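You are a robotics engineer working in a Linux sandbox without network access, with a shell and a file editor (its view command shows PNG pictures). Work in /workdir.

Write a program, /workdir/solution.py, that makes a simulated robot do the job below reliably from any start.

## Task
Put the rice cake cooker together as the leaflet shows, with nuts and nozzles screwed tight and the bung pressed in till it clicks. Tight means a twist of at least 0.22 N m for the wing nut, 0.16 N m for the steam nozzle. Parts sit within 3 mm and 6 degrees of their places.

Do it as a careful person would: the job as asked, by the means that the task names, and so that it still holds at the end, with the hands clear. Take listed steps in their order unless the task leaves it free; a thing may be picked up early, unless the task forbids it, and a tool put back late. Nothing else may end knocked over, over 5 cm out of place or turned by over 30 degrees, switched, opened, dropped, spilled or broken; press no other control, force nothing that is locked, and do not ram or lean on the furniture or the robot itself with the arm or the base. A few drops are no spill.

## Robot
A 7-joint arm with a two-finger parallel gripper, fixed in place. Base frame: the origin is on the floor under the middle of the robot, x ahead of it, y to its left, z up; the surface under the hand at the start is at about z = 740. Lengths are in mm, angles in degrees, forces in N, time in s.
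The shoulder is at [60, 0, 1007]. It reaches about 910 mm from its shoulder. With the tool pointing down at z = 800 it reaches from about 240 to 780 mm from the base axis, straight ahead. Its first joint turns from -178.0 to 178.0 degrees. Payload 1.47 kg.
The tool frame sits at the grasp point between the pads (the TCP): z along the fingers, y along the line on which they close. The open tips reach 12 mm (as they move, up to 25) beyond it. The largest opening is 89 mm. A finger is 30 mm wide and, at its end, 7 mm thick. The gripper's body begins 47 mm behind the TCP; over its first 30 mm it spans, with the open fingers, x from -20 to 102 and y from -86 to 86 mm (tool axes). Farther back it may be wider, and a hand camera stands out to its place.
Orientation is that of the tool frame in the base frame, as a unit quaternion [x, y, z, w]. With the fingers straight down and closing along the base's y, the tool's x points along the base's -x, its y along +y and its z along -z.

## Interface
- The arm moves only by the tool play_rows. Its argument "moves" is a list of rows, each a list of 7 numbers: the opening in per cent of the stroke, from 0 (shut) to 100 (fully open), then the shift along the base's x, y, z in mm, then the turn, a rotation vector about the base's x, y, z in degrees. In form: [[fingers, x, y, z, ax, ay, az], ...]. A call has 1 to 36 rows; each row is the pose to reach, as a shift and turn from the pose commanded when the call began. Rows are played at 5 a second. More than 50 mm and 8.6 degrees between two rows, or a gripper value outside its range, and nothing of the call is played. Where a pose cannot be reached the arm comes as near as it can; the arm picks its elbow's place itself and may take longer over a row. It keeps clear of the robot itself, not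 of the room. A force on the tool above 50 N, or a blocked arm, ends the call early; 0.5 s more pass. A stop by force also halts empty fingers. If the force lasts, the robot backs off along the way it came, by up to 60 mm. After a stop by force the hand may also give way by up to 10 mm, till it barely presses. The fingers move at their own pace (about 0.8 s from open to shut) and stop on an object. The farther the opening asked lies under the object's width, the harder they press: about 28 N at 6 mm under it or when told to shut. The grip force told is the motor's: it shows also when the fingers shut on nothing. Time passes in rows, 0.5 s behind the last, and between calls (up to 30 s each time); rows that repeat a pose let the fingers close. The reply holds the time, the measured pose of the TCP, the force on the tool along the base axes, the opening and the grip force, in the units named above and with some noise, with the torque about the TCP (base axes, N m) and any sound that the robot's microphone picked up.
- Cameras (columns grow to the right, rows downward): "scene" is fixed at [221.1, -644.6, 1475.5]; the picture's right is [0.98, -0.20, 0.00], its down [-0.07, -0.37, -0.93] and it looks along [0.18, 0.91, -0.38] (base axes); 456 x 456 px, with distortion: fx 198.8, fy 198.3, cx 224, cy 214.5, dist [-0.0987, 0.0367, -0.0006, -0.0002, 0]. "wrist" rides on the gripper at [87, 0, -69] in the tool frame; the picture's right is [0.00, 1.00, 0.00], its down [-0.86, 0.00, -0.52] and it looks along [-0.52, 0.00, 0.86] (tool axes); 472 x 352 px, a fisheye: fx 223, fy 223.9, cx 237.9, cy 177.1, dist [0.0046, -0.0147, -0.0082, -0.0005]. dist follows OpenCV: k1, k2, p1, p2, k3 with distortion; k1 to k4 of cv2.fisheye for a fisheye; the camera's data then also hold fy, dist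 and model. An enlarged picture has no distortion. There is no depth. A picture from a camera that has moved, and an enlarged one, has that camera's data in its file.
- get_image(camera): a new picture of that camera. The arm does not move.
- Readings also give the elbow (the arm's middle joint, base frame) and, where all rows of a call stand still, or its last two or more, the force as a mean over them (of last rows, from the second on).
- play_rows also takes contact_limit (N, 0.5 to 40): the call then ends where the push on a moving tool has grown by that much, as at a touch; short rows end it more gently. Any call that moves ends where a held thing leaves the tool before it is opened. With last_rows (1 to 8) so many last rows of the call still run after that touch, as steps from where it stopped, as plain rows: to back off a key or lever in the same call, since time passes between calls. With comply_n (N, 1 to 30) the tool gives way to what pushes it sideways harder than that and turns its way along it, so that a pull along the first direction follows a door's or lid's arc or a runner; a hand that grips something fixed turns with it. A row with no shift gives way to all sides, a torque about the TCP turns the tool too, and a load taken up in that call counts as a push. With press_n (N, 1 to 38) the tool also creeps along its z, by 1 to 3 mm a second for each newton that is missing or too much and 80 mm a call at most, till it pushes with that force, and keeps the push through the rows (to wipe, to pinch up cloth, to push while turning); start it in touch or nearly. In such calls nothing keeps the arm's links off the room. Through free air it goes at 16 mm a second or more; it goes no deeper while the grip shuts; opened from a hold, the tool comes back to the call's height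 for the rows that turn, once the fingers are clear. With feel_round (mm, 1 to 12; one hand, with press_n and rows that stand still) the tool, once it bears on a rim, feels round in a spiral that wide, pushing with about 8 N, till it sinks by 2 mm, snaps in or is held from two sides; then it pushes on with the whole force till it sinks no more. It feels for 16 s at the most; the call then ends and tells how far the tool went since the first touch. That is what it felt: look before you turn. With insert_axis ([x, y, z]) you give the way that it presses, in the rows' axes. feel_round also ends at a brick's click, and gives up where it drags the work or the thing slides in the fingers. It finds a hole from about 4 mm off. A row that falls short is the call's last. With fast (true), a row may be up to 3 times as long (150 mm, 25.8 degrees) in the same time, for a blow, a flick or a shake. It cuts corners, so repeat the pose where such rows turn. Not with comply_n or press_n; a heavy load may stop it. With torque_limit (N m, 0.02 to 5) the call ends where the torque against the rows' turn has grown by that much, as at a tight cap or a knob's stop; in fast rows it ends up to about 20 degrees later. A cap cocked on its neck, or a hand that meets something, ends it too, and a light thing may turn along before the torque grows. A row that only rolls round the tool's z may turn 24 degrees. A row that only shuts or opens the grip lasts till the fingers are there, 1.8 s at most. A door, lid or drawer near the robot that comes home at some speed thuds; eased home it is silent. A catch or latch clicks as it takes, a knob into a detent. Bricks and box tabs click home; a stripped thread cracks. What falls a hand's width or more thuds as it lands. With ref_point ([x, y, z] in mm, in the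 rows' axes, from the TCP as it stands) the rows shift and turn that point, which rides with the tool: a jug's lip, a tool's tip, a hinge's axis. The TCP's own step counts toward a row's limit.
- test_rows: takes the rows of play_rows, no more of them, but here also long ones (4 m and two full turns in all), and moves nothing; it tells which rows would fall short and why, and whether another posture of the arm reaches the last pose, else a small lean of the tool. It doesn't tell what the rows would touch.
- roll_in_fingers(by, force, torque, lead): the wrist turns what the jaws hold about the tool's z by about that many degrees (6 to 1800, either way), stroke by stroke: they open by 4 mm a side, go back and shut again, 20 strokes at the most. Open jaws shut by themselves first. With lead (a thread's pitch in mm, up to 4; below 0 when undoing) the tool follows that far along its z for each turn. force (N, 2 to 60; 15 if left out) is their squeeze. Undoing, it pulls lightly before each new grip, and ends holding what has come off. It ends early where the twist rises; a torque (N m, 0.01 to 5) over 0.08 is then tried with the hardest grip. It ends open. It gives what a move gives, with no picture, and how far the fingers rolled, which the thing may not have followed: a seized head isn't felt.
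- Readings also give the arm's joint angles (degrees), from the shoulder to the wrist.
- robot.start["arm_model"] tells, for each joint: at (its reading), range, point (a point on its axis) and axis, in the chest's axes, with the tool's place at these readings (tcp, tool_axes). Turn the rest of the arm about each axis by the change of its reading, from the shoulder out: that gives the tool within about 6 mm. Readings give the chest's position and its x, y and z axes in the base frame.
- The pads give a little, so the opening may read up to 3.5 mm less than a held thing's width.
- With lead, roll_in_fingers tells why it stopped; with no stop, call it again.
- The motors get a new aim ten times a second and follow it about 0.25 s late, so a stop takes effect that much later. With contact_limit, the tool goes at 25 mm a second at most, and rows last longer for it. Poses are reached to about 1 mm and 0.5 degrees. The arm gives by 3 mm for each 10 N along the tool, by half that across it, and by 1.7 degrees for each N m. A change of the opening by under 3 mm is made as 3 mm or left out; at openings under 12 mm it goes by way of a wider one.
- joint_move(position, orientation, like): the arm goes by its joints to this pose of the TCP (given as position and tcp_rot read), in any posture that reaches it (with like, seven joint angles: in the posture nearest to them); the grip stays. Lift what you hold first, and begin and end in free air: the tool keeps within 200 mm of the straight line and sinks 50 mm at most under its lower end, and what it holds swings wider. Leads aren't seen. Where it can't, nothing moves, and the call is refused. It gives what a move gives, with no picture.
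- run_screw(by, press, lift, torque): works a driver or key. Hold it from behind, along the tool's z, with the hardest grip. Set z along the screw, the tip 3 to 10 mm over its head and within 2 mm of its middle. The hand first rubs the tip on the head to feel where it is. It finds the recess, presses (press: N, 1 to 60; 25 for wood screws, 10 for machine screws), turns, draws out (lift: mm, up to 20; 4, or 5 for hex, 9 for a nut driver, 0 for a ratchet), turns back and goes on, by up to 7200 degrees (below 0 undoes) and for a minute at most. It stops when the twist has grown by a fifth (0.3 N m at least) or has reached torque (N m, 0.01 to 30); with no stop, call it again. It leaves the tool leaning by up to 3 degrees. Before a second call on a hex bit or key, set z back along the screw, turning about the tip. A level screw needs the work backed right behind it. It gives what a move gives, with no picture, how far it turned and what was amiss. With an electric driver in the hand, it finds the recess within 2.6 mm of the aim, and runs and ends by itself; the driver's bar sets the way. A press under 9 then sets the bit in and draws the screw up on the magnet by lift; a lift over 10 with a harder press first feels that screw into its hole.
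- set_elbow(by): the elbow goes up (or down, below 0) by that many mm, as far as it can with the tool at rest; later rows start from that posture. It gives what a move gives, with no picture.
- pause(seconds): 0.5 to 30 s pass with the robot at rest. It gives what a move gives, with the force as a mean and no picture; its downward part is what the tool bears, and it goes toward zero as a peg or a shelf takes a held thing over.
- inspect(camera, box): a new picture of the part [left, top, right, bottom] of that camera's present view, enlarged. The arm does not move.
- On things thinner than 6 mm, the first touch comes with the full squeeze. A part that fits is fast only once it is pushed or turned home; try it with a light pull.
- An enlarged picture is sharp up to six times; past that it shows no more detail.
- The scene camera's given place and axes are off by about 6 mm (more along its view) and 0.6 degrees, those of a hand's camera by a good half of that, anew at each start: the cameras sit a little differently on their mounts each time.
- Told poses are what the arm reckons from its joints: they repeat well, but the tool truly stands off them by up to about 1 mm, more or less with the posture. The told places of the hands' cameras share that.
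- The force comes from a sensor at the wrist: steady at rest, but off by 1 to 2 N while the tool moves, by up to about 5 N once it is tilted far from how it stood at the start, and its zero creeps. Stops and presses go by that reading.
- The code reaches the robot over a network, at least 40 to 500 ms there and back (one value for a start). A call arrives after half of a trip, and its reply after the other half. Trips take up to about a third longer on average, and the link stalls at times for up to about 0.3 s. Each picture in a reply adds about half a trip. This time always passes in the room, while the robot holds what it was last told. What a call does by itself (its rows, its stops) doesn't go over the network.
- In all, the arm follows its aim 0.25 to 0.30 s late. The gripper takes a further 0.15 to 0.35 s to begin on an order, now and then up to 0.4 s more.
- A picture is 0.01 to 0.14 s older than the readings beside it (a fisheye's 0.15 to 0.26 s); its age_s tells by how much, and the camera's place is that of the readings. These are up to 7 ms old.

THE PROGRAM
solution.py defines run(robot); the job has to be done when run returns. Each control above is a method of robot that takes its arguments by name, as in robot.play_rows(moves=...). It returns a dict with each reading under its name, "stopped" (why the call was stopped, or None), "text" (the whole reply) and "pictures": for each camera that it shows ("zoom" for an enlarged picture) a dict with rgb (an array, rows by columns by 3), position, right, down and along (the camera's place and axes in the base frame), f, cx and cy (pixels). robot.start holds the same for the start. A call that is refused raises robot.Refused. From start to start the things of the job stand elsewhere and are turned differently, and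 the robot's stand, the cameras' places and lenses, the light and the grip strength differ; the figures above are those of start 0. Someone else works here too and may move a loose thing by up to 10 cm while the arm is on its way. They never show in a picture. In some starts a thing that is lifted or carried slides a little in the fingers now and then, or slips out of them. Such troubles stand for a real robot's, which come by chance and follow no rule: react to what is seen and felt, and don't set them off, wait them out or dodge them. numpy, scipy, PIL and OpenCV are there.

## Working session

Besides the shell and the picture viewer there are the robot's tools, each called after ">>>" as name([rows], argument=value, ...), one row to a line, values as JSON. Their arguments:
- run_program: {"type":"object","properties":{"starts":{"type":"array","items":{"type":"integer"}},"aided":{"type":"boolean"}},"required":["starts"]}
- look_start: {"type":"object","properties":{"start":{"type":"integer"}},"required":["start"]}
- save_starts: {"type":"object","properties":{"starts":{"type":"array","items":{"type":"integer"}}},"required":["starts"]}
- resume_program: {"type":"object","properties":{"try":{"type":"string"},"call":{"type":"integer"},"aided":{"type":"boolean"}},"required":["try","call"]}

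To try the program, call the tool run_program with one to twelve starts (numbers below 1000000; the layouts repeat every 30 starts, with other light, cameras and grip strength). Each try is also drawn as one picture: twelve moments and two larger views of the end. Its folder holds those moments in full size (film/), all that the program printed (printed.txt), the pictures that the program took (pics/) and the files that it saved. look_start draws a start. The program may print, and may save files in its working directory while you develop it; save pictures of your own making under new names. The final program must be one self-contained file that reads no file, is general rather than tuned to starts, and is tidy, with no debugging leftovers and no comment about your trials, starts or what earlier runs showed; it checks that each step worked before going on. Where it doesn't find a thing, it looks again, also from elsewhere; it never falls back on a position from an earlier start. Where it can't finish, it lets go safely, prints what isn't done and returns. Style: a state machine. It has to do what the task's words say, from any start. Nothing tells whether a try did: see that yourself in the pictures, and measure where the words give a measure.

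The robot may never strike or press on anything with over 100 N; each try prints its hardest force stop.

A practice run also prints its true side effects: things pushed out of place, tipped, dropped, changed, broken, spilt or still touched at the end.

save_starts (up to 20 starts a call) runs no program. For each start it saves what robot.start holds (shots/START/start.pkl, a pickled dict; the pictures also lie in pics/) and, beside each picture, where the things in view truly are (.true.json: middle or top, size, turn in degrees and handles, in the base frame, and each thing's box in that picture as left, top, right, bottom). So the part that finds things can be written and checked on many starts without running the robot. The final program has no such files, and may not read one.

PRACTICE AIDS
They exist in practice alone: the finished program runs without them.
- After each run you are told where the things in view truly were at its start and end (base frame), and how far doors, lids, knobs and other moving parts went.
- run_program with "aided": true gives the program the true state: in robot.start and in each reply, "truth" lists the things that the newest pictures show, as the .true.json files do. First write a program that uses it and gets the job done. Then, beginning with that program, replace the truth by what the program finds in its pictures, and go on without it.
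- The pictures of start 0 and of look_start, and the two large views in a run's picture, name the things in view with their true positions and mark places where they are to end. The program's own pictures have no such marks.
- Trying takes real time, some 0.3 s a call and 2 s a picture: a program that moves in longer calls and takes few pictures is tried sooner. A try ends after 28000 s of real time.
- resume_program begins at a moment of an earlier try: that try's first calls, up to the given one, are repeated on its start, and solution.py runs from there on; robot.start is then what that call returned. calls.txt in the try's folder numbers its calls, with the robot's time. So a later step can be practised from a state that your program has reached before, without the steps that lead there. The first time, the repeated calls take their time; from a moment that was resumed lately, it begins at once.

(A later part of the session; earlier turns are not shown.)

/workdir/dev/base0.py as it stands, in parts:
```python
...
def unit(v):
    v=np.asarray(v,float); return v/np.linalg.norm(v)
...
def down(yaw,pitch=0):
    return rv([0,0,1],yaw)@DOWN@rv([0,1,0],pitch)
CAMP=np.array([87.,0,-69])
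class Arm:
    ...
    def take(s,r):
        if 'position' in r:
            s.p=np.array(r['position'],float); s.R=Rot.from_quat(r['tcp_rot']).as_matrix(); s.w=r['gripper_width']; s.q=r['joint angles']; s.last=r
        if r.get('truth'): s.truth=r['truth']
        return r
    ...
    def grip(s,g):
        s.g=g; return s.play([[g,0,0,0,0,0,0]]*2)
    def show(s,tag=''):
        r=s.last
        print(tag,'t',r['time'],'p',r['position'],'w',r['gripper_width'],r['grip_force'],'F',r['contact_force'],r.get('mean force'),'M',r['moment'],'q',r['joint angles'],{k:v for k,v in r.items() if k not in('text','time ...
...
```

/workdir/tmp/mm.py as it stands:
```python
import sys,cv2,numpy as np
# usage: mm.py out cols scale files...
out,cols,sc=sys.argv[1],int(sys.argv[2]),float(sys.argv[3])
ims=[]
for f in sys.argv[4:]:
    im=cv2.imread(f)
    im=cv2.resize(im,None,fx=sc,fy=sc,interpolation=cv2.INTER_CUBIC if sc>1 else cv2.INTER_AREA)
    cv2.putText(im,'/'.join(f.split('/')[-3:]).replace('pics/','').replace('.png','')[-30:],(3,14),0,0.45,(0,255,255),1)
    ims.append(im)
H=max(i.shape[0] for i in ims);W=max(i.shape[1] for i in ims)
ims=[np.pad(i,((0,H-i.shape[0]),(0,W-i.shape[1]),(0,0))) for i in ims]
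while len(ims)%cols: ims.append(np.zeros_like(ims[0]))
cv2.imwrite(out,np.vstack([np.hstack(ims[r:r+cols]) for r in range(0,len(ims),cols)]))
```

View /workdir/tmp/a.png

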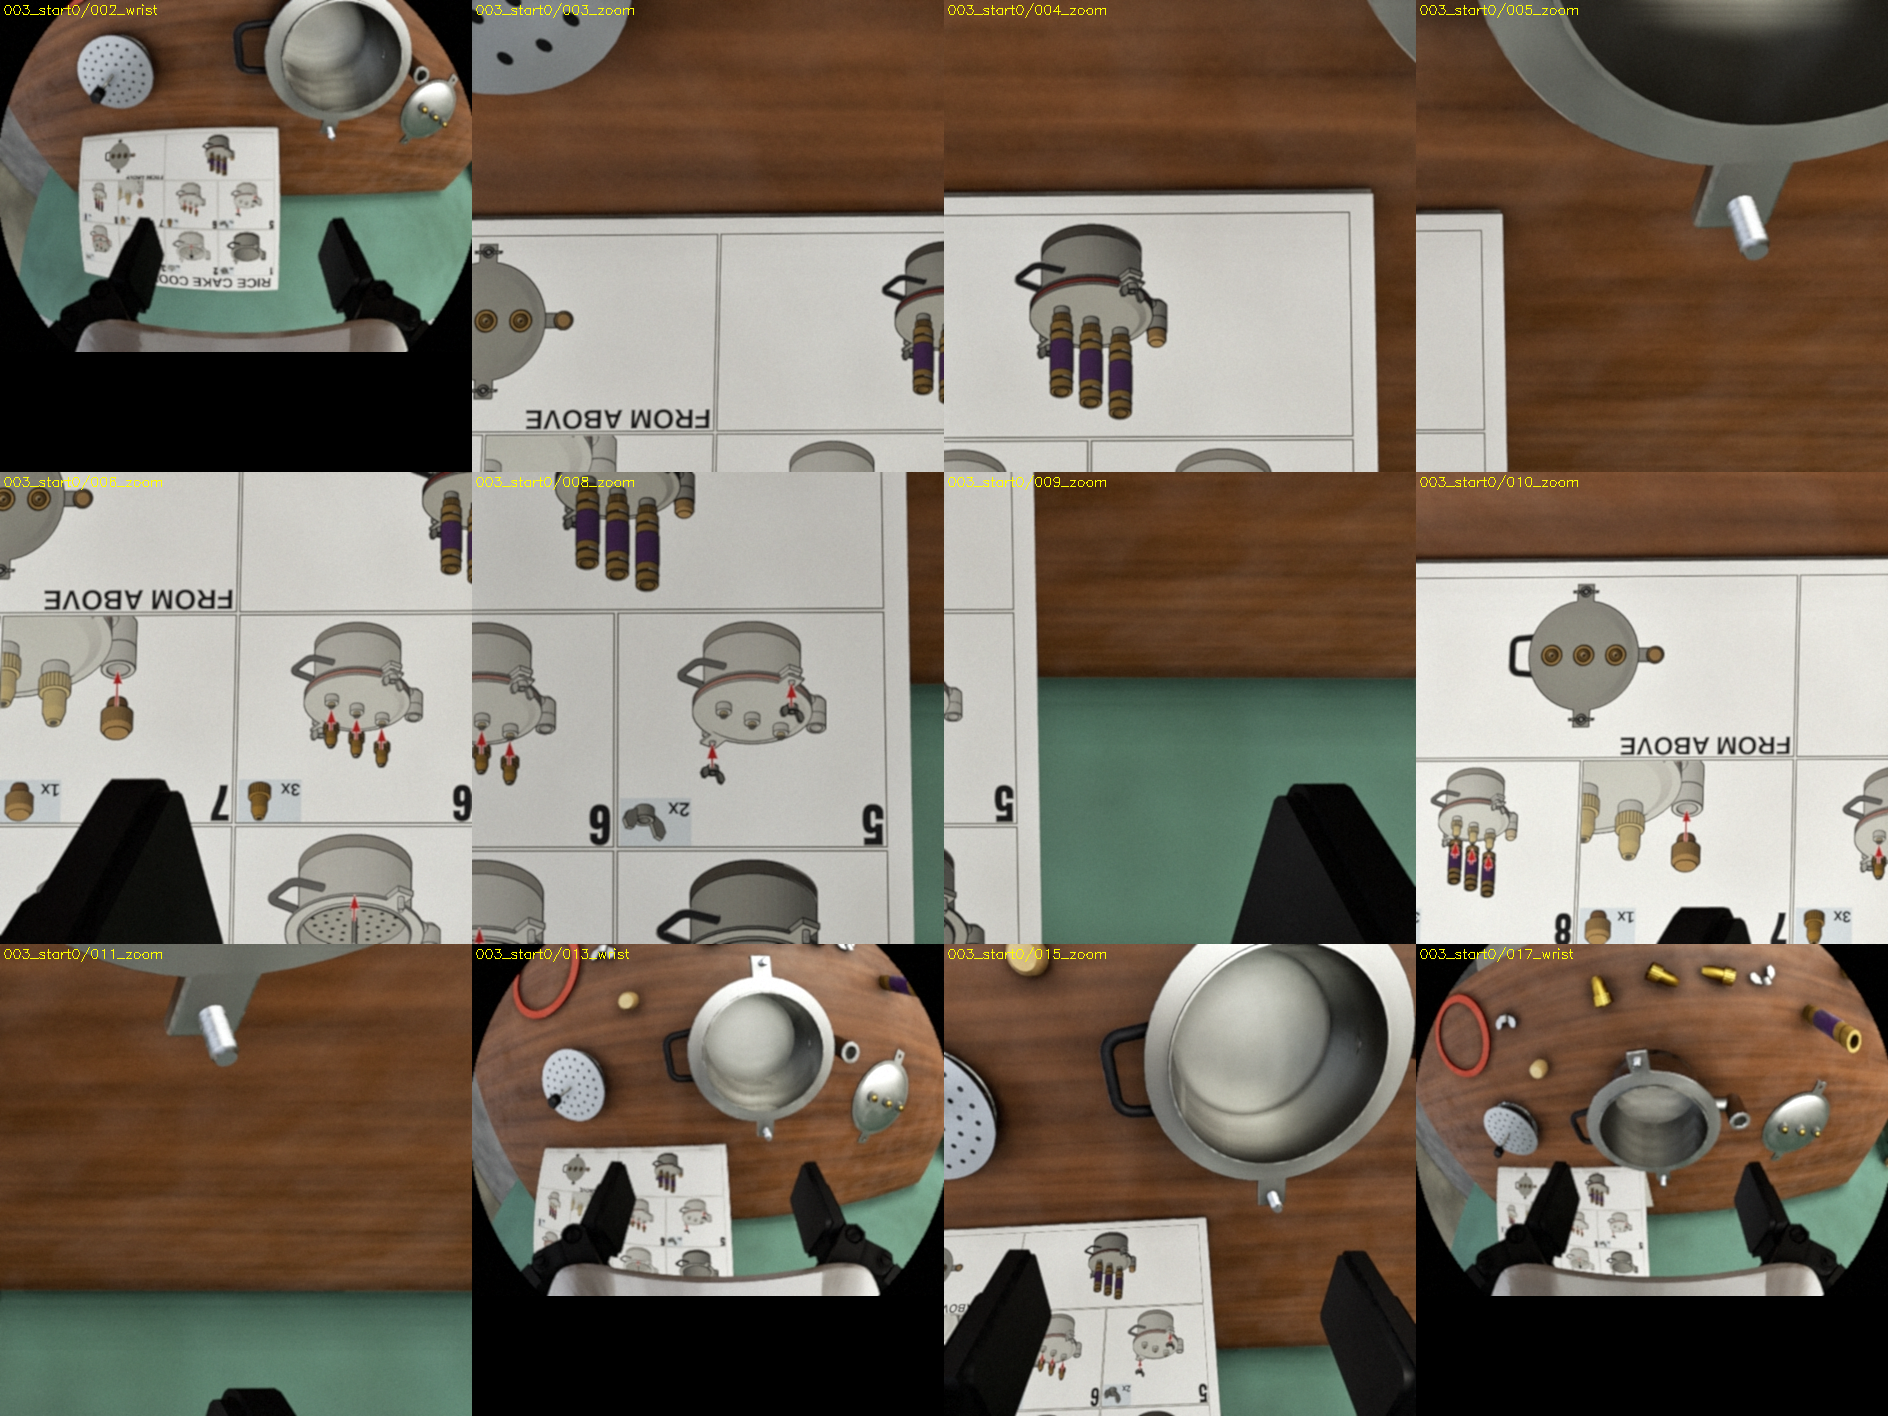

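View /workdir/tmp/b.png

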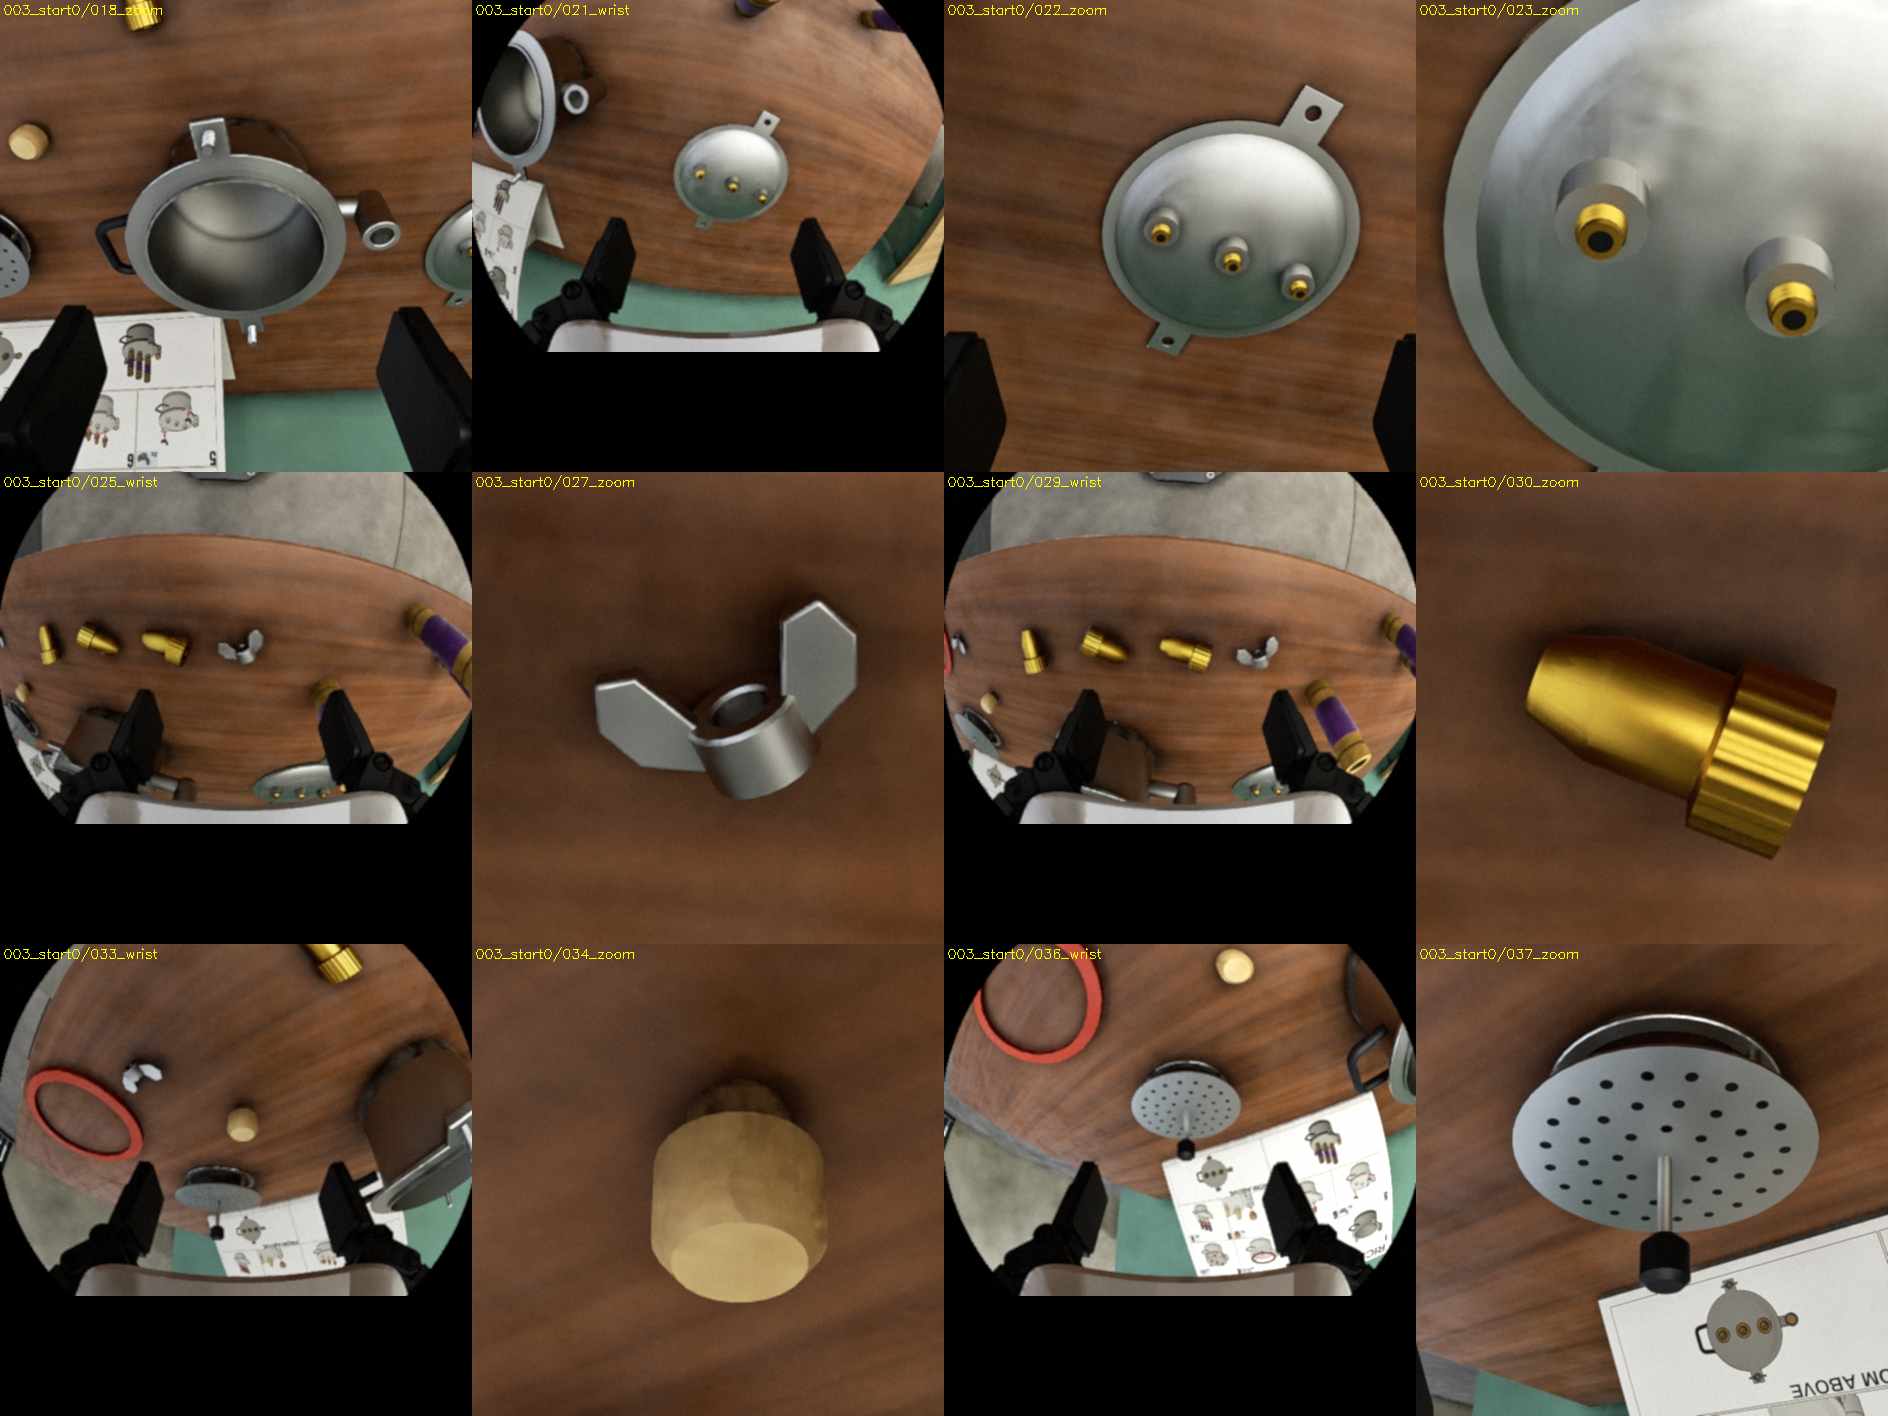

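```bash
cd /workdir
cat >> dev/base0.py <<'E'
class Kin:
    def __init__(s,start):
        m=start['arm_model']; o=np.array(start['chest position'],float)
        s.q0=np.array(m['at']); s.rng=np.array(m['range']); s.pt=np.array(m['point'])+o; s.ax=np.array([unit(a) for a in m['axis']])
        s.tcp=np.array(m['tcp'])+o; s.R0=Rot.from_matrix(np.array(m['tool_axes']).T).as_matrix()
    def fk(s,q):
        R=np.eye(3); t=np.zeros(3); P=[];A=[]
        for i in range(7):
            P.append(R@s.pt[i]+t); A.append(R@s.ax[i])
            r=cv2.Rodrigues(s.ax[i]*np.radians(q[i]-s.q0[i]))[0]
            t=t+R@(s.pt[i]-r@s.pt[i]); R=R@r
        return R@s.tcp+t,R@s.R0,np.array(P),np.array(A)
    def ik(s,p,R,seed):
        q=np.array(seed,float)
        for it in range(60):
            t,Rq,P,A=s.fk(q)
            e=np.r_[(p-t)/300,cv2.Rodrigues(R@Rq.T)[0].ravel()]
            if np.linalg.norm(e)<1e-3 and it>8: return q
            J=np.vstack([np.cross(A,t-P).T/300,A.T])
            Ji=J.T@np.linalg.inv(J@J.T+1e-4*np.eye(6))
            n=np.zeros(7); n[2]=-np.radians(q[2])*0.5
            d=Ji@e+(np.eye(7)-Ji@J)@n*(it<30)
            d*=min(1,0.4/np.abs(d).max())
            q=q+np.degrees(d); q[[4,6]]=(q[[4,6]]+180)%360-180
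            q=np.clip(q,s.rng[:,0]-[0,0,0,0,9,0,9],s.rng[:,1]+[0,0,0,0,9,0,9])
        return None
    def solve(s,p,R):
        az=np.degrees(np.arctan2(p[1],p[0]-60))
        return s.ik(np.asarray(p,float),R,[az,10,0,70,0,60,0])
def jmove(a,p,R):
    q=a.kin.solve(p,R)
    kw={} if q is None else {'like':[float(x) for x in q]}
    try: r=a.take(a.r.joint_move(position=[float(x) for x in p],orientation=[float(x) for x in Rot.from_matrix(R).as_quat()],**kw))
    except a.r.Refused as e:
        print('REFUSED',e,q); return None
    a.show('jm %s'%(None if q is None else np.round(q)))
    return r
def jview(a,target,dist,yaw,pitch=-31.2):
    R=down(yaw,-pitch); al=R@np.array([-.5174,0,.8558])
    return jmove(a,np.asarray(target,float)-al*dist-R@CAMP,R)
def proj(pic,X):
    d=np.atleast_2d(X)-pic['position']; x=d@pic['right']; y=d@pic['down']; z=d@pic['along']
    fy=pic.get('fy',pic['f']); k=pic.get('dist')
    if pic.get('model')=='fisheye':
        r=np.hypot(x,y)+1e-9; t=np.arctan2(r,z); t2=t*t
        s=t*(1+t2*(k[0]+t2*(k[1]+t2*(k[2]+t2*k[3]))))/r
    elif k is not None:
        r2=(x*x+y*y)/z**2; s=(1+k[0]*r2+k[1]*r2*r2)/z
    else: s=1/z
    return np.c_[pic['cx']+pic['f']*x*s,pic['cy']+fy*y*s]
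def zoomat(a,cam,X,half):
    pic=dict(a.r.start['pictures'][cam])
    if cam=='wrist':
        p0=np.array(a.r.start['position']); R0=Rot.from_quat(a.r.start['tcp_rot']).as_matrix(); D=a.R@R0.T
        for k in('right','down','along'): pic[k]=D@pic[k]
        pic['position']=a.p+D@(pic['position']-p0)
    u=proj(pic,X)[0]
    return a.take(a.r.inspect(camera=cam,box=[int(u[0]-half),int(u[1]-half),int(u[0]+half),int(u[1]+half)]))
E
cat > dev/e2.py <<'E'
def run(robot):
    a=Arm(robot); a.kin=Kin(robot.start)
    log=[]
    def keep(tag,r):
        log.append((tag,r['pictures'].get('zoom') or r['pictures'].get('wrist'),a.p.copy(),a.R.copy(),a.w))
    sc=robot.start['pictures']['scene']
    P=np.array([330,-180,1230.]); v=unit(P+[0,0,60]-sc['position'])
    for yaw in (76+90,76+180):
        jmove(a,P,down(yaw))
        for g in (100,0):
            a.grip(g); a.show()
            keep('g',zoomat(a,'scene',P+[0,0,90],75)); keep('f',zoomat(a,'scene',P+[0,0,20],38))
    jmove(a,[480,100,1000],down(190))
    for g in (0,30,60,100):
        a.grip(g); a.show(); keep('w',a.pic()); keep('wz',zoomat(a,'wrist',a.p,110 if g>30 else 50))
    for name,C,d,h in (('drum',[530,440,840],260,125),('lid',[397,722,755],290,95),('plate',[775,261,780],260,70)):
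        az=np.degrees(np.arctan2(C[1],C[0]-60))
        for yaw,pit in ((180,-31),(180,-10),(90,-10),(-90,-10),(30,15),(-30,25)):
            if jview(a,C,d,az+yaw,pit) is None: continue
            robot.pause(seconds=.5)
            keep(name,a.pic()); keep(name+'z',zoomat(a,'wrist',C,h))
    pickle.dump(log,open('log.pkl','wb'))
E
cat dev/base0.py dev/e2.py > solution.py
```

```text
(no output)
```

>>> run_program(starts=[0], aided=true)

```text
start 0: the program crashed; ended at 30 s after 24 calls; force stops 0; side effects: none; picture: runs/004_start0/film.png
truly, at the start (base frame, mm): cooker drum middle [530.0, 440.0, 800.0], turned -41.0 degrees; splash plate middle [775.0, 261.0, 786.0], turned 54.0 degrees; sealing ring middle [655.0, 77.0, 744.0], turned 140.0 degrees; cooker lid middle [397.0, 722.0, 755.0], turned -58.0 degrees; bamboo tube middle [135.0, 515.0, 795.0], turned -98.0 degrees; bamboo tube middle [260.0, 526.0, 795.0], turned -170.0 degrees; bamboo tube middle [98.0, 600.0, 795.0], turned -29.0 degrees; wing nut middle [292.0, 427.0, 748.0], turned -16.0 degrees; wing nut middle [570.0, 175.0, 748.0], turned 125.0 degrees; steam nozzle middle [453.0, 283.0, 751.0], turned -125.0 degrees; steam nozzle middle [390.0, 335.0, 751.0], turned 158.0 degrees; steam nozzle middle [339.0, 382.0, 751.0], turned -58.0 degrees; filler bung middle [605.0, 265.0, 755.0], turned 169.0 degrees
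truly, at the end (base frame, mm): cooker drum middle [530.0, 440.0, 800.0], turned -41.0 degrees; splash plate middle [775.0, 261.0, 786.0], turned 54.0 degrees; sealing ring middle [655.0, 77.0, 744.0], turned 140.0 degrees; cooker lid middle [397.0, 722.0, 755.0], turned -58.0 degrees; bamboo tube middle [135.0, 515.0, 795.0], turned -98.0 degrees; bamboo tube middle [260.0, 526.0, 795.0], turned -170.0 degrees; bamboo tube middle [98.0, 600.0, 795.0], turned -29.0 degrees; wing nut middle [292.0, 427.0, 748.0], turned -16.0 degrees; wing nut middle [570.0, 175.0, 748.0], turned 125.0 degrees; steam nozzle middle [453.0, 283.0, 751.0], turned -125.0 degrees; steam nozzle middle [390.0, 335.0, 751.0], turned 158.0 degrees; steam nozzle middle [339.0, 382.0, 751.0], turned -58.0 degrees; filler bung middle [605.0, 265.0, 755.0], turned 169.0 degrees
w 88.8 0.1 F [-0.5, -0.1, 0.0] None M [0.01, -0.08, 0.01] q [-33.3, -20.9, -0.4, 93.4, 0.0, 107.4, -19.7] {}
 t 4.7 p [329.8, -179.8, 1229.8] w 88.8 0.1 F [-0.1, 0.0, 0.0] [-0.09, -0.02, 0.09] M [0.0, -0.01, 0.0] q [-33.3, -20.9, -0.4, 93.4, 0.0, 107.4, -19.8] {}
 t 8.2 p [329.8, -179.8, 1229.9] w 0.0 22.6 F [0.1, 0.0, 0.0] [-0.05, -0.04, 0.03] M [0.01, 0.02, 0.0] q [-33.3, -20.9, -0.4, 93.4, 0.0, 107.4, -19.8] {}
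jm [ -35.  -21.    1.   93.    0.  108. -110.] t 12.1 p [330.0, -179.4, 1229.9] w 0.0 23.1 F [0.2, 0.1, -0.2] None M [-0.03, 0.03, 0.0] q [-34.2, -20.8, 0.3, 93.2, 0.2, 107.6, -109.9] {}
 t 14.4 p [330.0, -179.4, 1229.9] w 88.8 0.0 F [0.3, 0.0, -0.1] [0.12, 0.04, -0.09] M [-0.01, 0.04, 0.0] q [-34.2, -20.8, 0.3, 93.2, 0.2, 107.6, -109.9] {}
 t 17.8 p [330.0, -179.4, 1229.9] w 0.0 19.5 F [0.0, 0.0, -0.1] [0.12, 0.04, -0.1] M [-0.01, 0.0, 0.01] q [-34.2, -20.8, 0.3, 93.2, 0.2, 107.6, -109.9] {}
jm [ 13.  -8.  -0. 121.  -0.  68.   3.] t 22.1 p [479.8, 100.6, 999.3] w 0.0 18.9 F [0.1, 0.0, -0.1] None M [0.01, 0.02, 0.0] q [9.9, -8.6, 3.3, 120.9, 0.6, 67.4, 3.1] {}
 t 23.4 p [480.0, 100.3, 999.7] w 0.0 19.9 F [0.0, 0.1, 0.1] [0.07, -0.06, 0.0] M [-0.01, 0.0, 0.0] q [9.9, -8.6, 3.3, 120.9, 0.6, 67.4, 3.0] {}
 t 26.3 p [480.0, 100.2, 999.7] w 26.7 0.0 F [0.0, 0.0, 0.0] [0.07, -0.1, 0.03] M [0.0, 0.01, 0.0] q [9.9, -8.6, 3.3, 120.9, 0.6, 67.4, 3.0] {}
 t 29.1 p [480.0, 100.3, 999.7] w 52.8 0.0 F [0.0, 0.0, 0.2] [0.05, -0.06, 0.08] M [0.0, 0.01, 0.0] q [9.9, -8.6, 3.3, 120.9, 0.6, 67.4, 3.0] {}
Traceback (most recent call last):
  File "solution.py", line 120, in run
    a.grip(g); a.show(); keep('w',a.pic()); keep('wz',zoomat(a,'wrist',a.p,110 if g>30 else 50))
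                                                      ~~~~~~^^^^^^^^^^^^^^^^^^^^^^^^^^^^^^^^^^^
  File "solution.py", line 105, in zoomat
    return a.take(a.r.inspect(camera=cam,box=[int(u[0]-half),int(u[1]-half),int(u[0]+half),int(u[1]+half)]))
                  ~~~~~~~~~~~^^^^^^^^^^^^^^^^^^^^^^^^^^^^^^^^^^^^^^^^^^^^^^^^^^^^^^^^^^^^^^^^^^^^^^^^^^^^^^
Refused: 366 is not a number from 0 to 352
```

```bash
cd /workdir; python3 - <<'E'
s=open('dev/base0.py').read()
s=s.replace("box=[int(u[0]-half),int(u[1]-half),int(u[0]+half),int(u[1]+half)]","box=[max(0,int(u[0]-half)),max(0,int(u[1]-half)),min(pic['rgb'].shape[1],int(u[0]+half)),min(pic['rgb'].shape[0],int(u[1]+half))]")
open('dev/base0.py','w').write(s)
E
cat dev/base0.py dev/e2.py > solution.py
```

```text
(no output)
```

>>> run_program(starts=[0], aided=true)

```text
start 0: the program ran to its end; ended at 114 s after 81 calls; force stops 0; side effects: none; picture: runs/005_start0/film.png
truly, at the start (base frame, mm): cooker drum middle [530.0, 440.0, 800.0], turned -41.0 degrees; splash plate middle [775.0, 261.0, 786.0], turned 54.0 degrees; sealing ring middle [655.0, 77.0, 744.0], turned 140.0 degrees; cooker lid middle [397.0, 722.0, 755.0], turned -58.0 degrees; bamboo tube middle [135.0, 515.0, 795.0], turned -98.0 degrees; bamboo tube middle [260.0, 526.0, 795.0], turned -170.0 degrees; bamboo tube middle [98.0, 600.0, 795.0], turned -29.0 degrees; wing nut middle [292.0, 427.0, 748.0], turned -16.0 degrees; wing nut middle [570.0, 175.0, 748.0], turned 125.0 degrees; steam nozzle middle [453.0, 283.0, 751.0], turned -125.0 degrees; steam nozzle middle [390.0, 335.0, 751.0], turned 158.0 degrees; steam nozzle middle [339.0, 382.0, 751.0], turned -58.0 degrees; filler bung middle [605.0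, 265.0, 755.0], turned 169.0 degrees
truly, at the end (base frame, mm): cooker drum middle [530.0, 440.0, 800.0], turned -41.0 degrees; splash plate middle [775.0, 261.0, 786.0], turned 54.0 degrees; sealing ring middle [655.0, 77.0, 744.0], turned 140.0 degrees; cooker lid middle [397.0, 722.0, 755.0], turned -58.0 degrees; bamboo tube middle [135.0, 515.0, 795.0], turned -98.0 degrees; bamboo tube middle [260.0, 526.0, 795.0], turned -170.0 degrees; wing nut middle [570.0, 175.0, 748.0], turned 125.0 degrees; steam nozzle middle [453.0, 283.0, 751.0], turned -125.0 degrees; steam nozzle middle [339.0, 382.0, 751.0], turned -58.0 degrees; filler bung middle [605.0, 265.0, 755.0], turned 169.0 degrees; cooker leaflet middle [915.0, 468.0, 873.0], turned -44.0 degrees
0.13, -0.18, 0.18] M [0.02, -0.02, 0.0] q [10.7, -8.5, 2.6, 120.8, 0.4, 67.6, 3.1] {}
jm [ 43.   6.   0. 117.  -0.  26.   0.] t 34.7 p [501.5, 414.0, 995.9] w 88.8 0.0 F [0.0, 0.6, -0.1] None M [-0.07, -0.02, 0.0] q [40.7, 6.5, 2.5, 116.8, -0.6, 26.0, 0.5] {}
jm [43. 31.  0. 72. -0. 67.  0.] t 39.1 p [544.6, 453.8, 999.4] w 88.8 0.0 F [-0.4, 0.2, 0.2] None M [-0.03, -0.07, 0.0] q [41.5, 30.9, 2.4, 72.3, -1.7, 67.0, 1.0] {}
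jm [46. 37. -1. 60. -9. 83. 93.] t 44.4 p [543.9, 425.6, 999.6] w 88.8 0.0 F [0.0, 0.0, 0.1] None M [-0.01, 0.0, 0.01] q [46.8, 37.2, -3.2, 59.9, -8.0, 83.2, 92.3] {}
jm [ 41.  37.   1.  60.   9.  83. -93.] t 51.5 p [516.7, 454.9, 999.2] w 88.8 0.0 F [-0.2, 0.0, 0.0] None M [0.0, -0.02, 0.0] q [39.2, 37.3, 3.6, 59.8, 7.7, 83.2, -92.1] {}
jm [ 38.  10.  -2. 106.  12.  52. 136.] t 59.4 p [504.6, 357.8, 976.2] w 88.8 0.1 F [-0.3, 0.2, 0.0] None M [-0.03, -0.04, 0.0] q [38.9, 10.4, -3.2, 106.5, 12.2, 51.7, 135.8] {}
jm [  51.    5.    2.  120.  -26.   39. -122.] t 67.9 p [424.9, 415.7, 958.6] w 88.8 0.0 F [-0.2, -0.2, 0.1] None M [0.0, -0.02, 0.02] q [47.9, 4.7, 5.2, 119.6, -25.9, 39.1, -122.2] {}
jm [65. 39.  0. 78. -0. 32.  0.] t 73.8 p [381.2, 687.3, 940.7] w 88.8 0.0 F [0.0, -0.1, 0.0] None M [0.02, -0.01, 0.01] q [64.3, 39.3, 0.9, 77.9, -0.8, 31.9, 0.3] {}
REFUSED it found no way there; nothing moved None
REFUSED it found no way there; nothing moved None
REFUSED it found no way there; nothing moved None
jm [ 60.  41.  -3.  70.  13.  57. 137.] t 81.0 p [406.5, 614.6, 911.2] w 88.8 0.1 F [-0.2, 0.5, 0.1] None M [-0.07, -0.03, -0.01] q [60.8, 41.4, -4.0, 70.7, 13.8, 56.5, 136.7] {}
jm [  73.   33.    1.   90.  -26.   39. -123.] t 89.6 p [287.5, 645.8, 891.4] w 88.8 0.0 F [-0.5, 0.1, 0.0] None M [-0.02, -0.07, -0.02] q [73.2, 33.4, 1.0, 90.3, -25.7, 39.2, -123.4] {}
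jm [20. 32. -0. 91. -0. 26.  0.] t 95.5 p [738.4, 247.9, 936.3] w 88.8 0.0 F [-0.3, 0.2, -0.3] None M [-0.02, -0.05, -0.02] q [20.3, 31.9, -0.2, 90.8, -0.3, 26.1, 0.5] {}
REFUSED it found no way there; nothing moved None
REFUSED it found no way there; nothing moved None
REFUSED it found no way there; nothing moved None
jm [ 16.  37.  -3.  77.  13.  54. 137.] t 102.8 p [720.0, 195.1, 916.1] w 88.8 0.1 F [-0.5, -0.2, 0.0] None M [0.02, -0.06, -0.01] q [17.3, 37.1, -4.6, 77.1, 14.0, 54.6, 136.9] {}
jm [  27.   30.    1.   95.  -26.   38. -124.] t 111.4 p [668.5, 279.4, 898.5] w 88.8 0.1 F [-0.5, -0.1, 0.3] None M [0.0, -0.04, 0.02] q [25.3, 29.8, 3.2, 94.8, -27.4, 38.4, -123.1] {}
```

```bash
cd /workdir; ls runs/005_start0 . ; python3 tmp/mm.py tmp/a.png 4 1 $(ls runs/005_start0/pics/*.png | sed -n 3,18p);  python3 tmp/mm.py tmp/b.png 4 1 $(ls runs/005_start0/pics/*zoom.png | sed -n 13,40p)
```

```text
.:
dev
pics
runs
shots
solution.py
start0
tmp

runs/005_start0:
calls.txt
film
film.png
log.pkl
pics
printed.txt
solution.py
```

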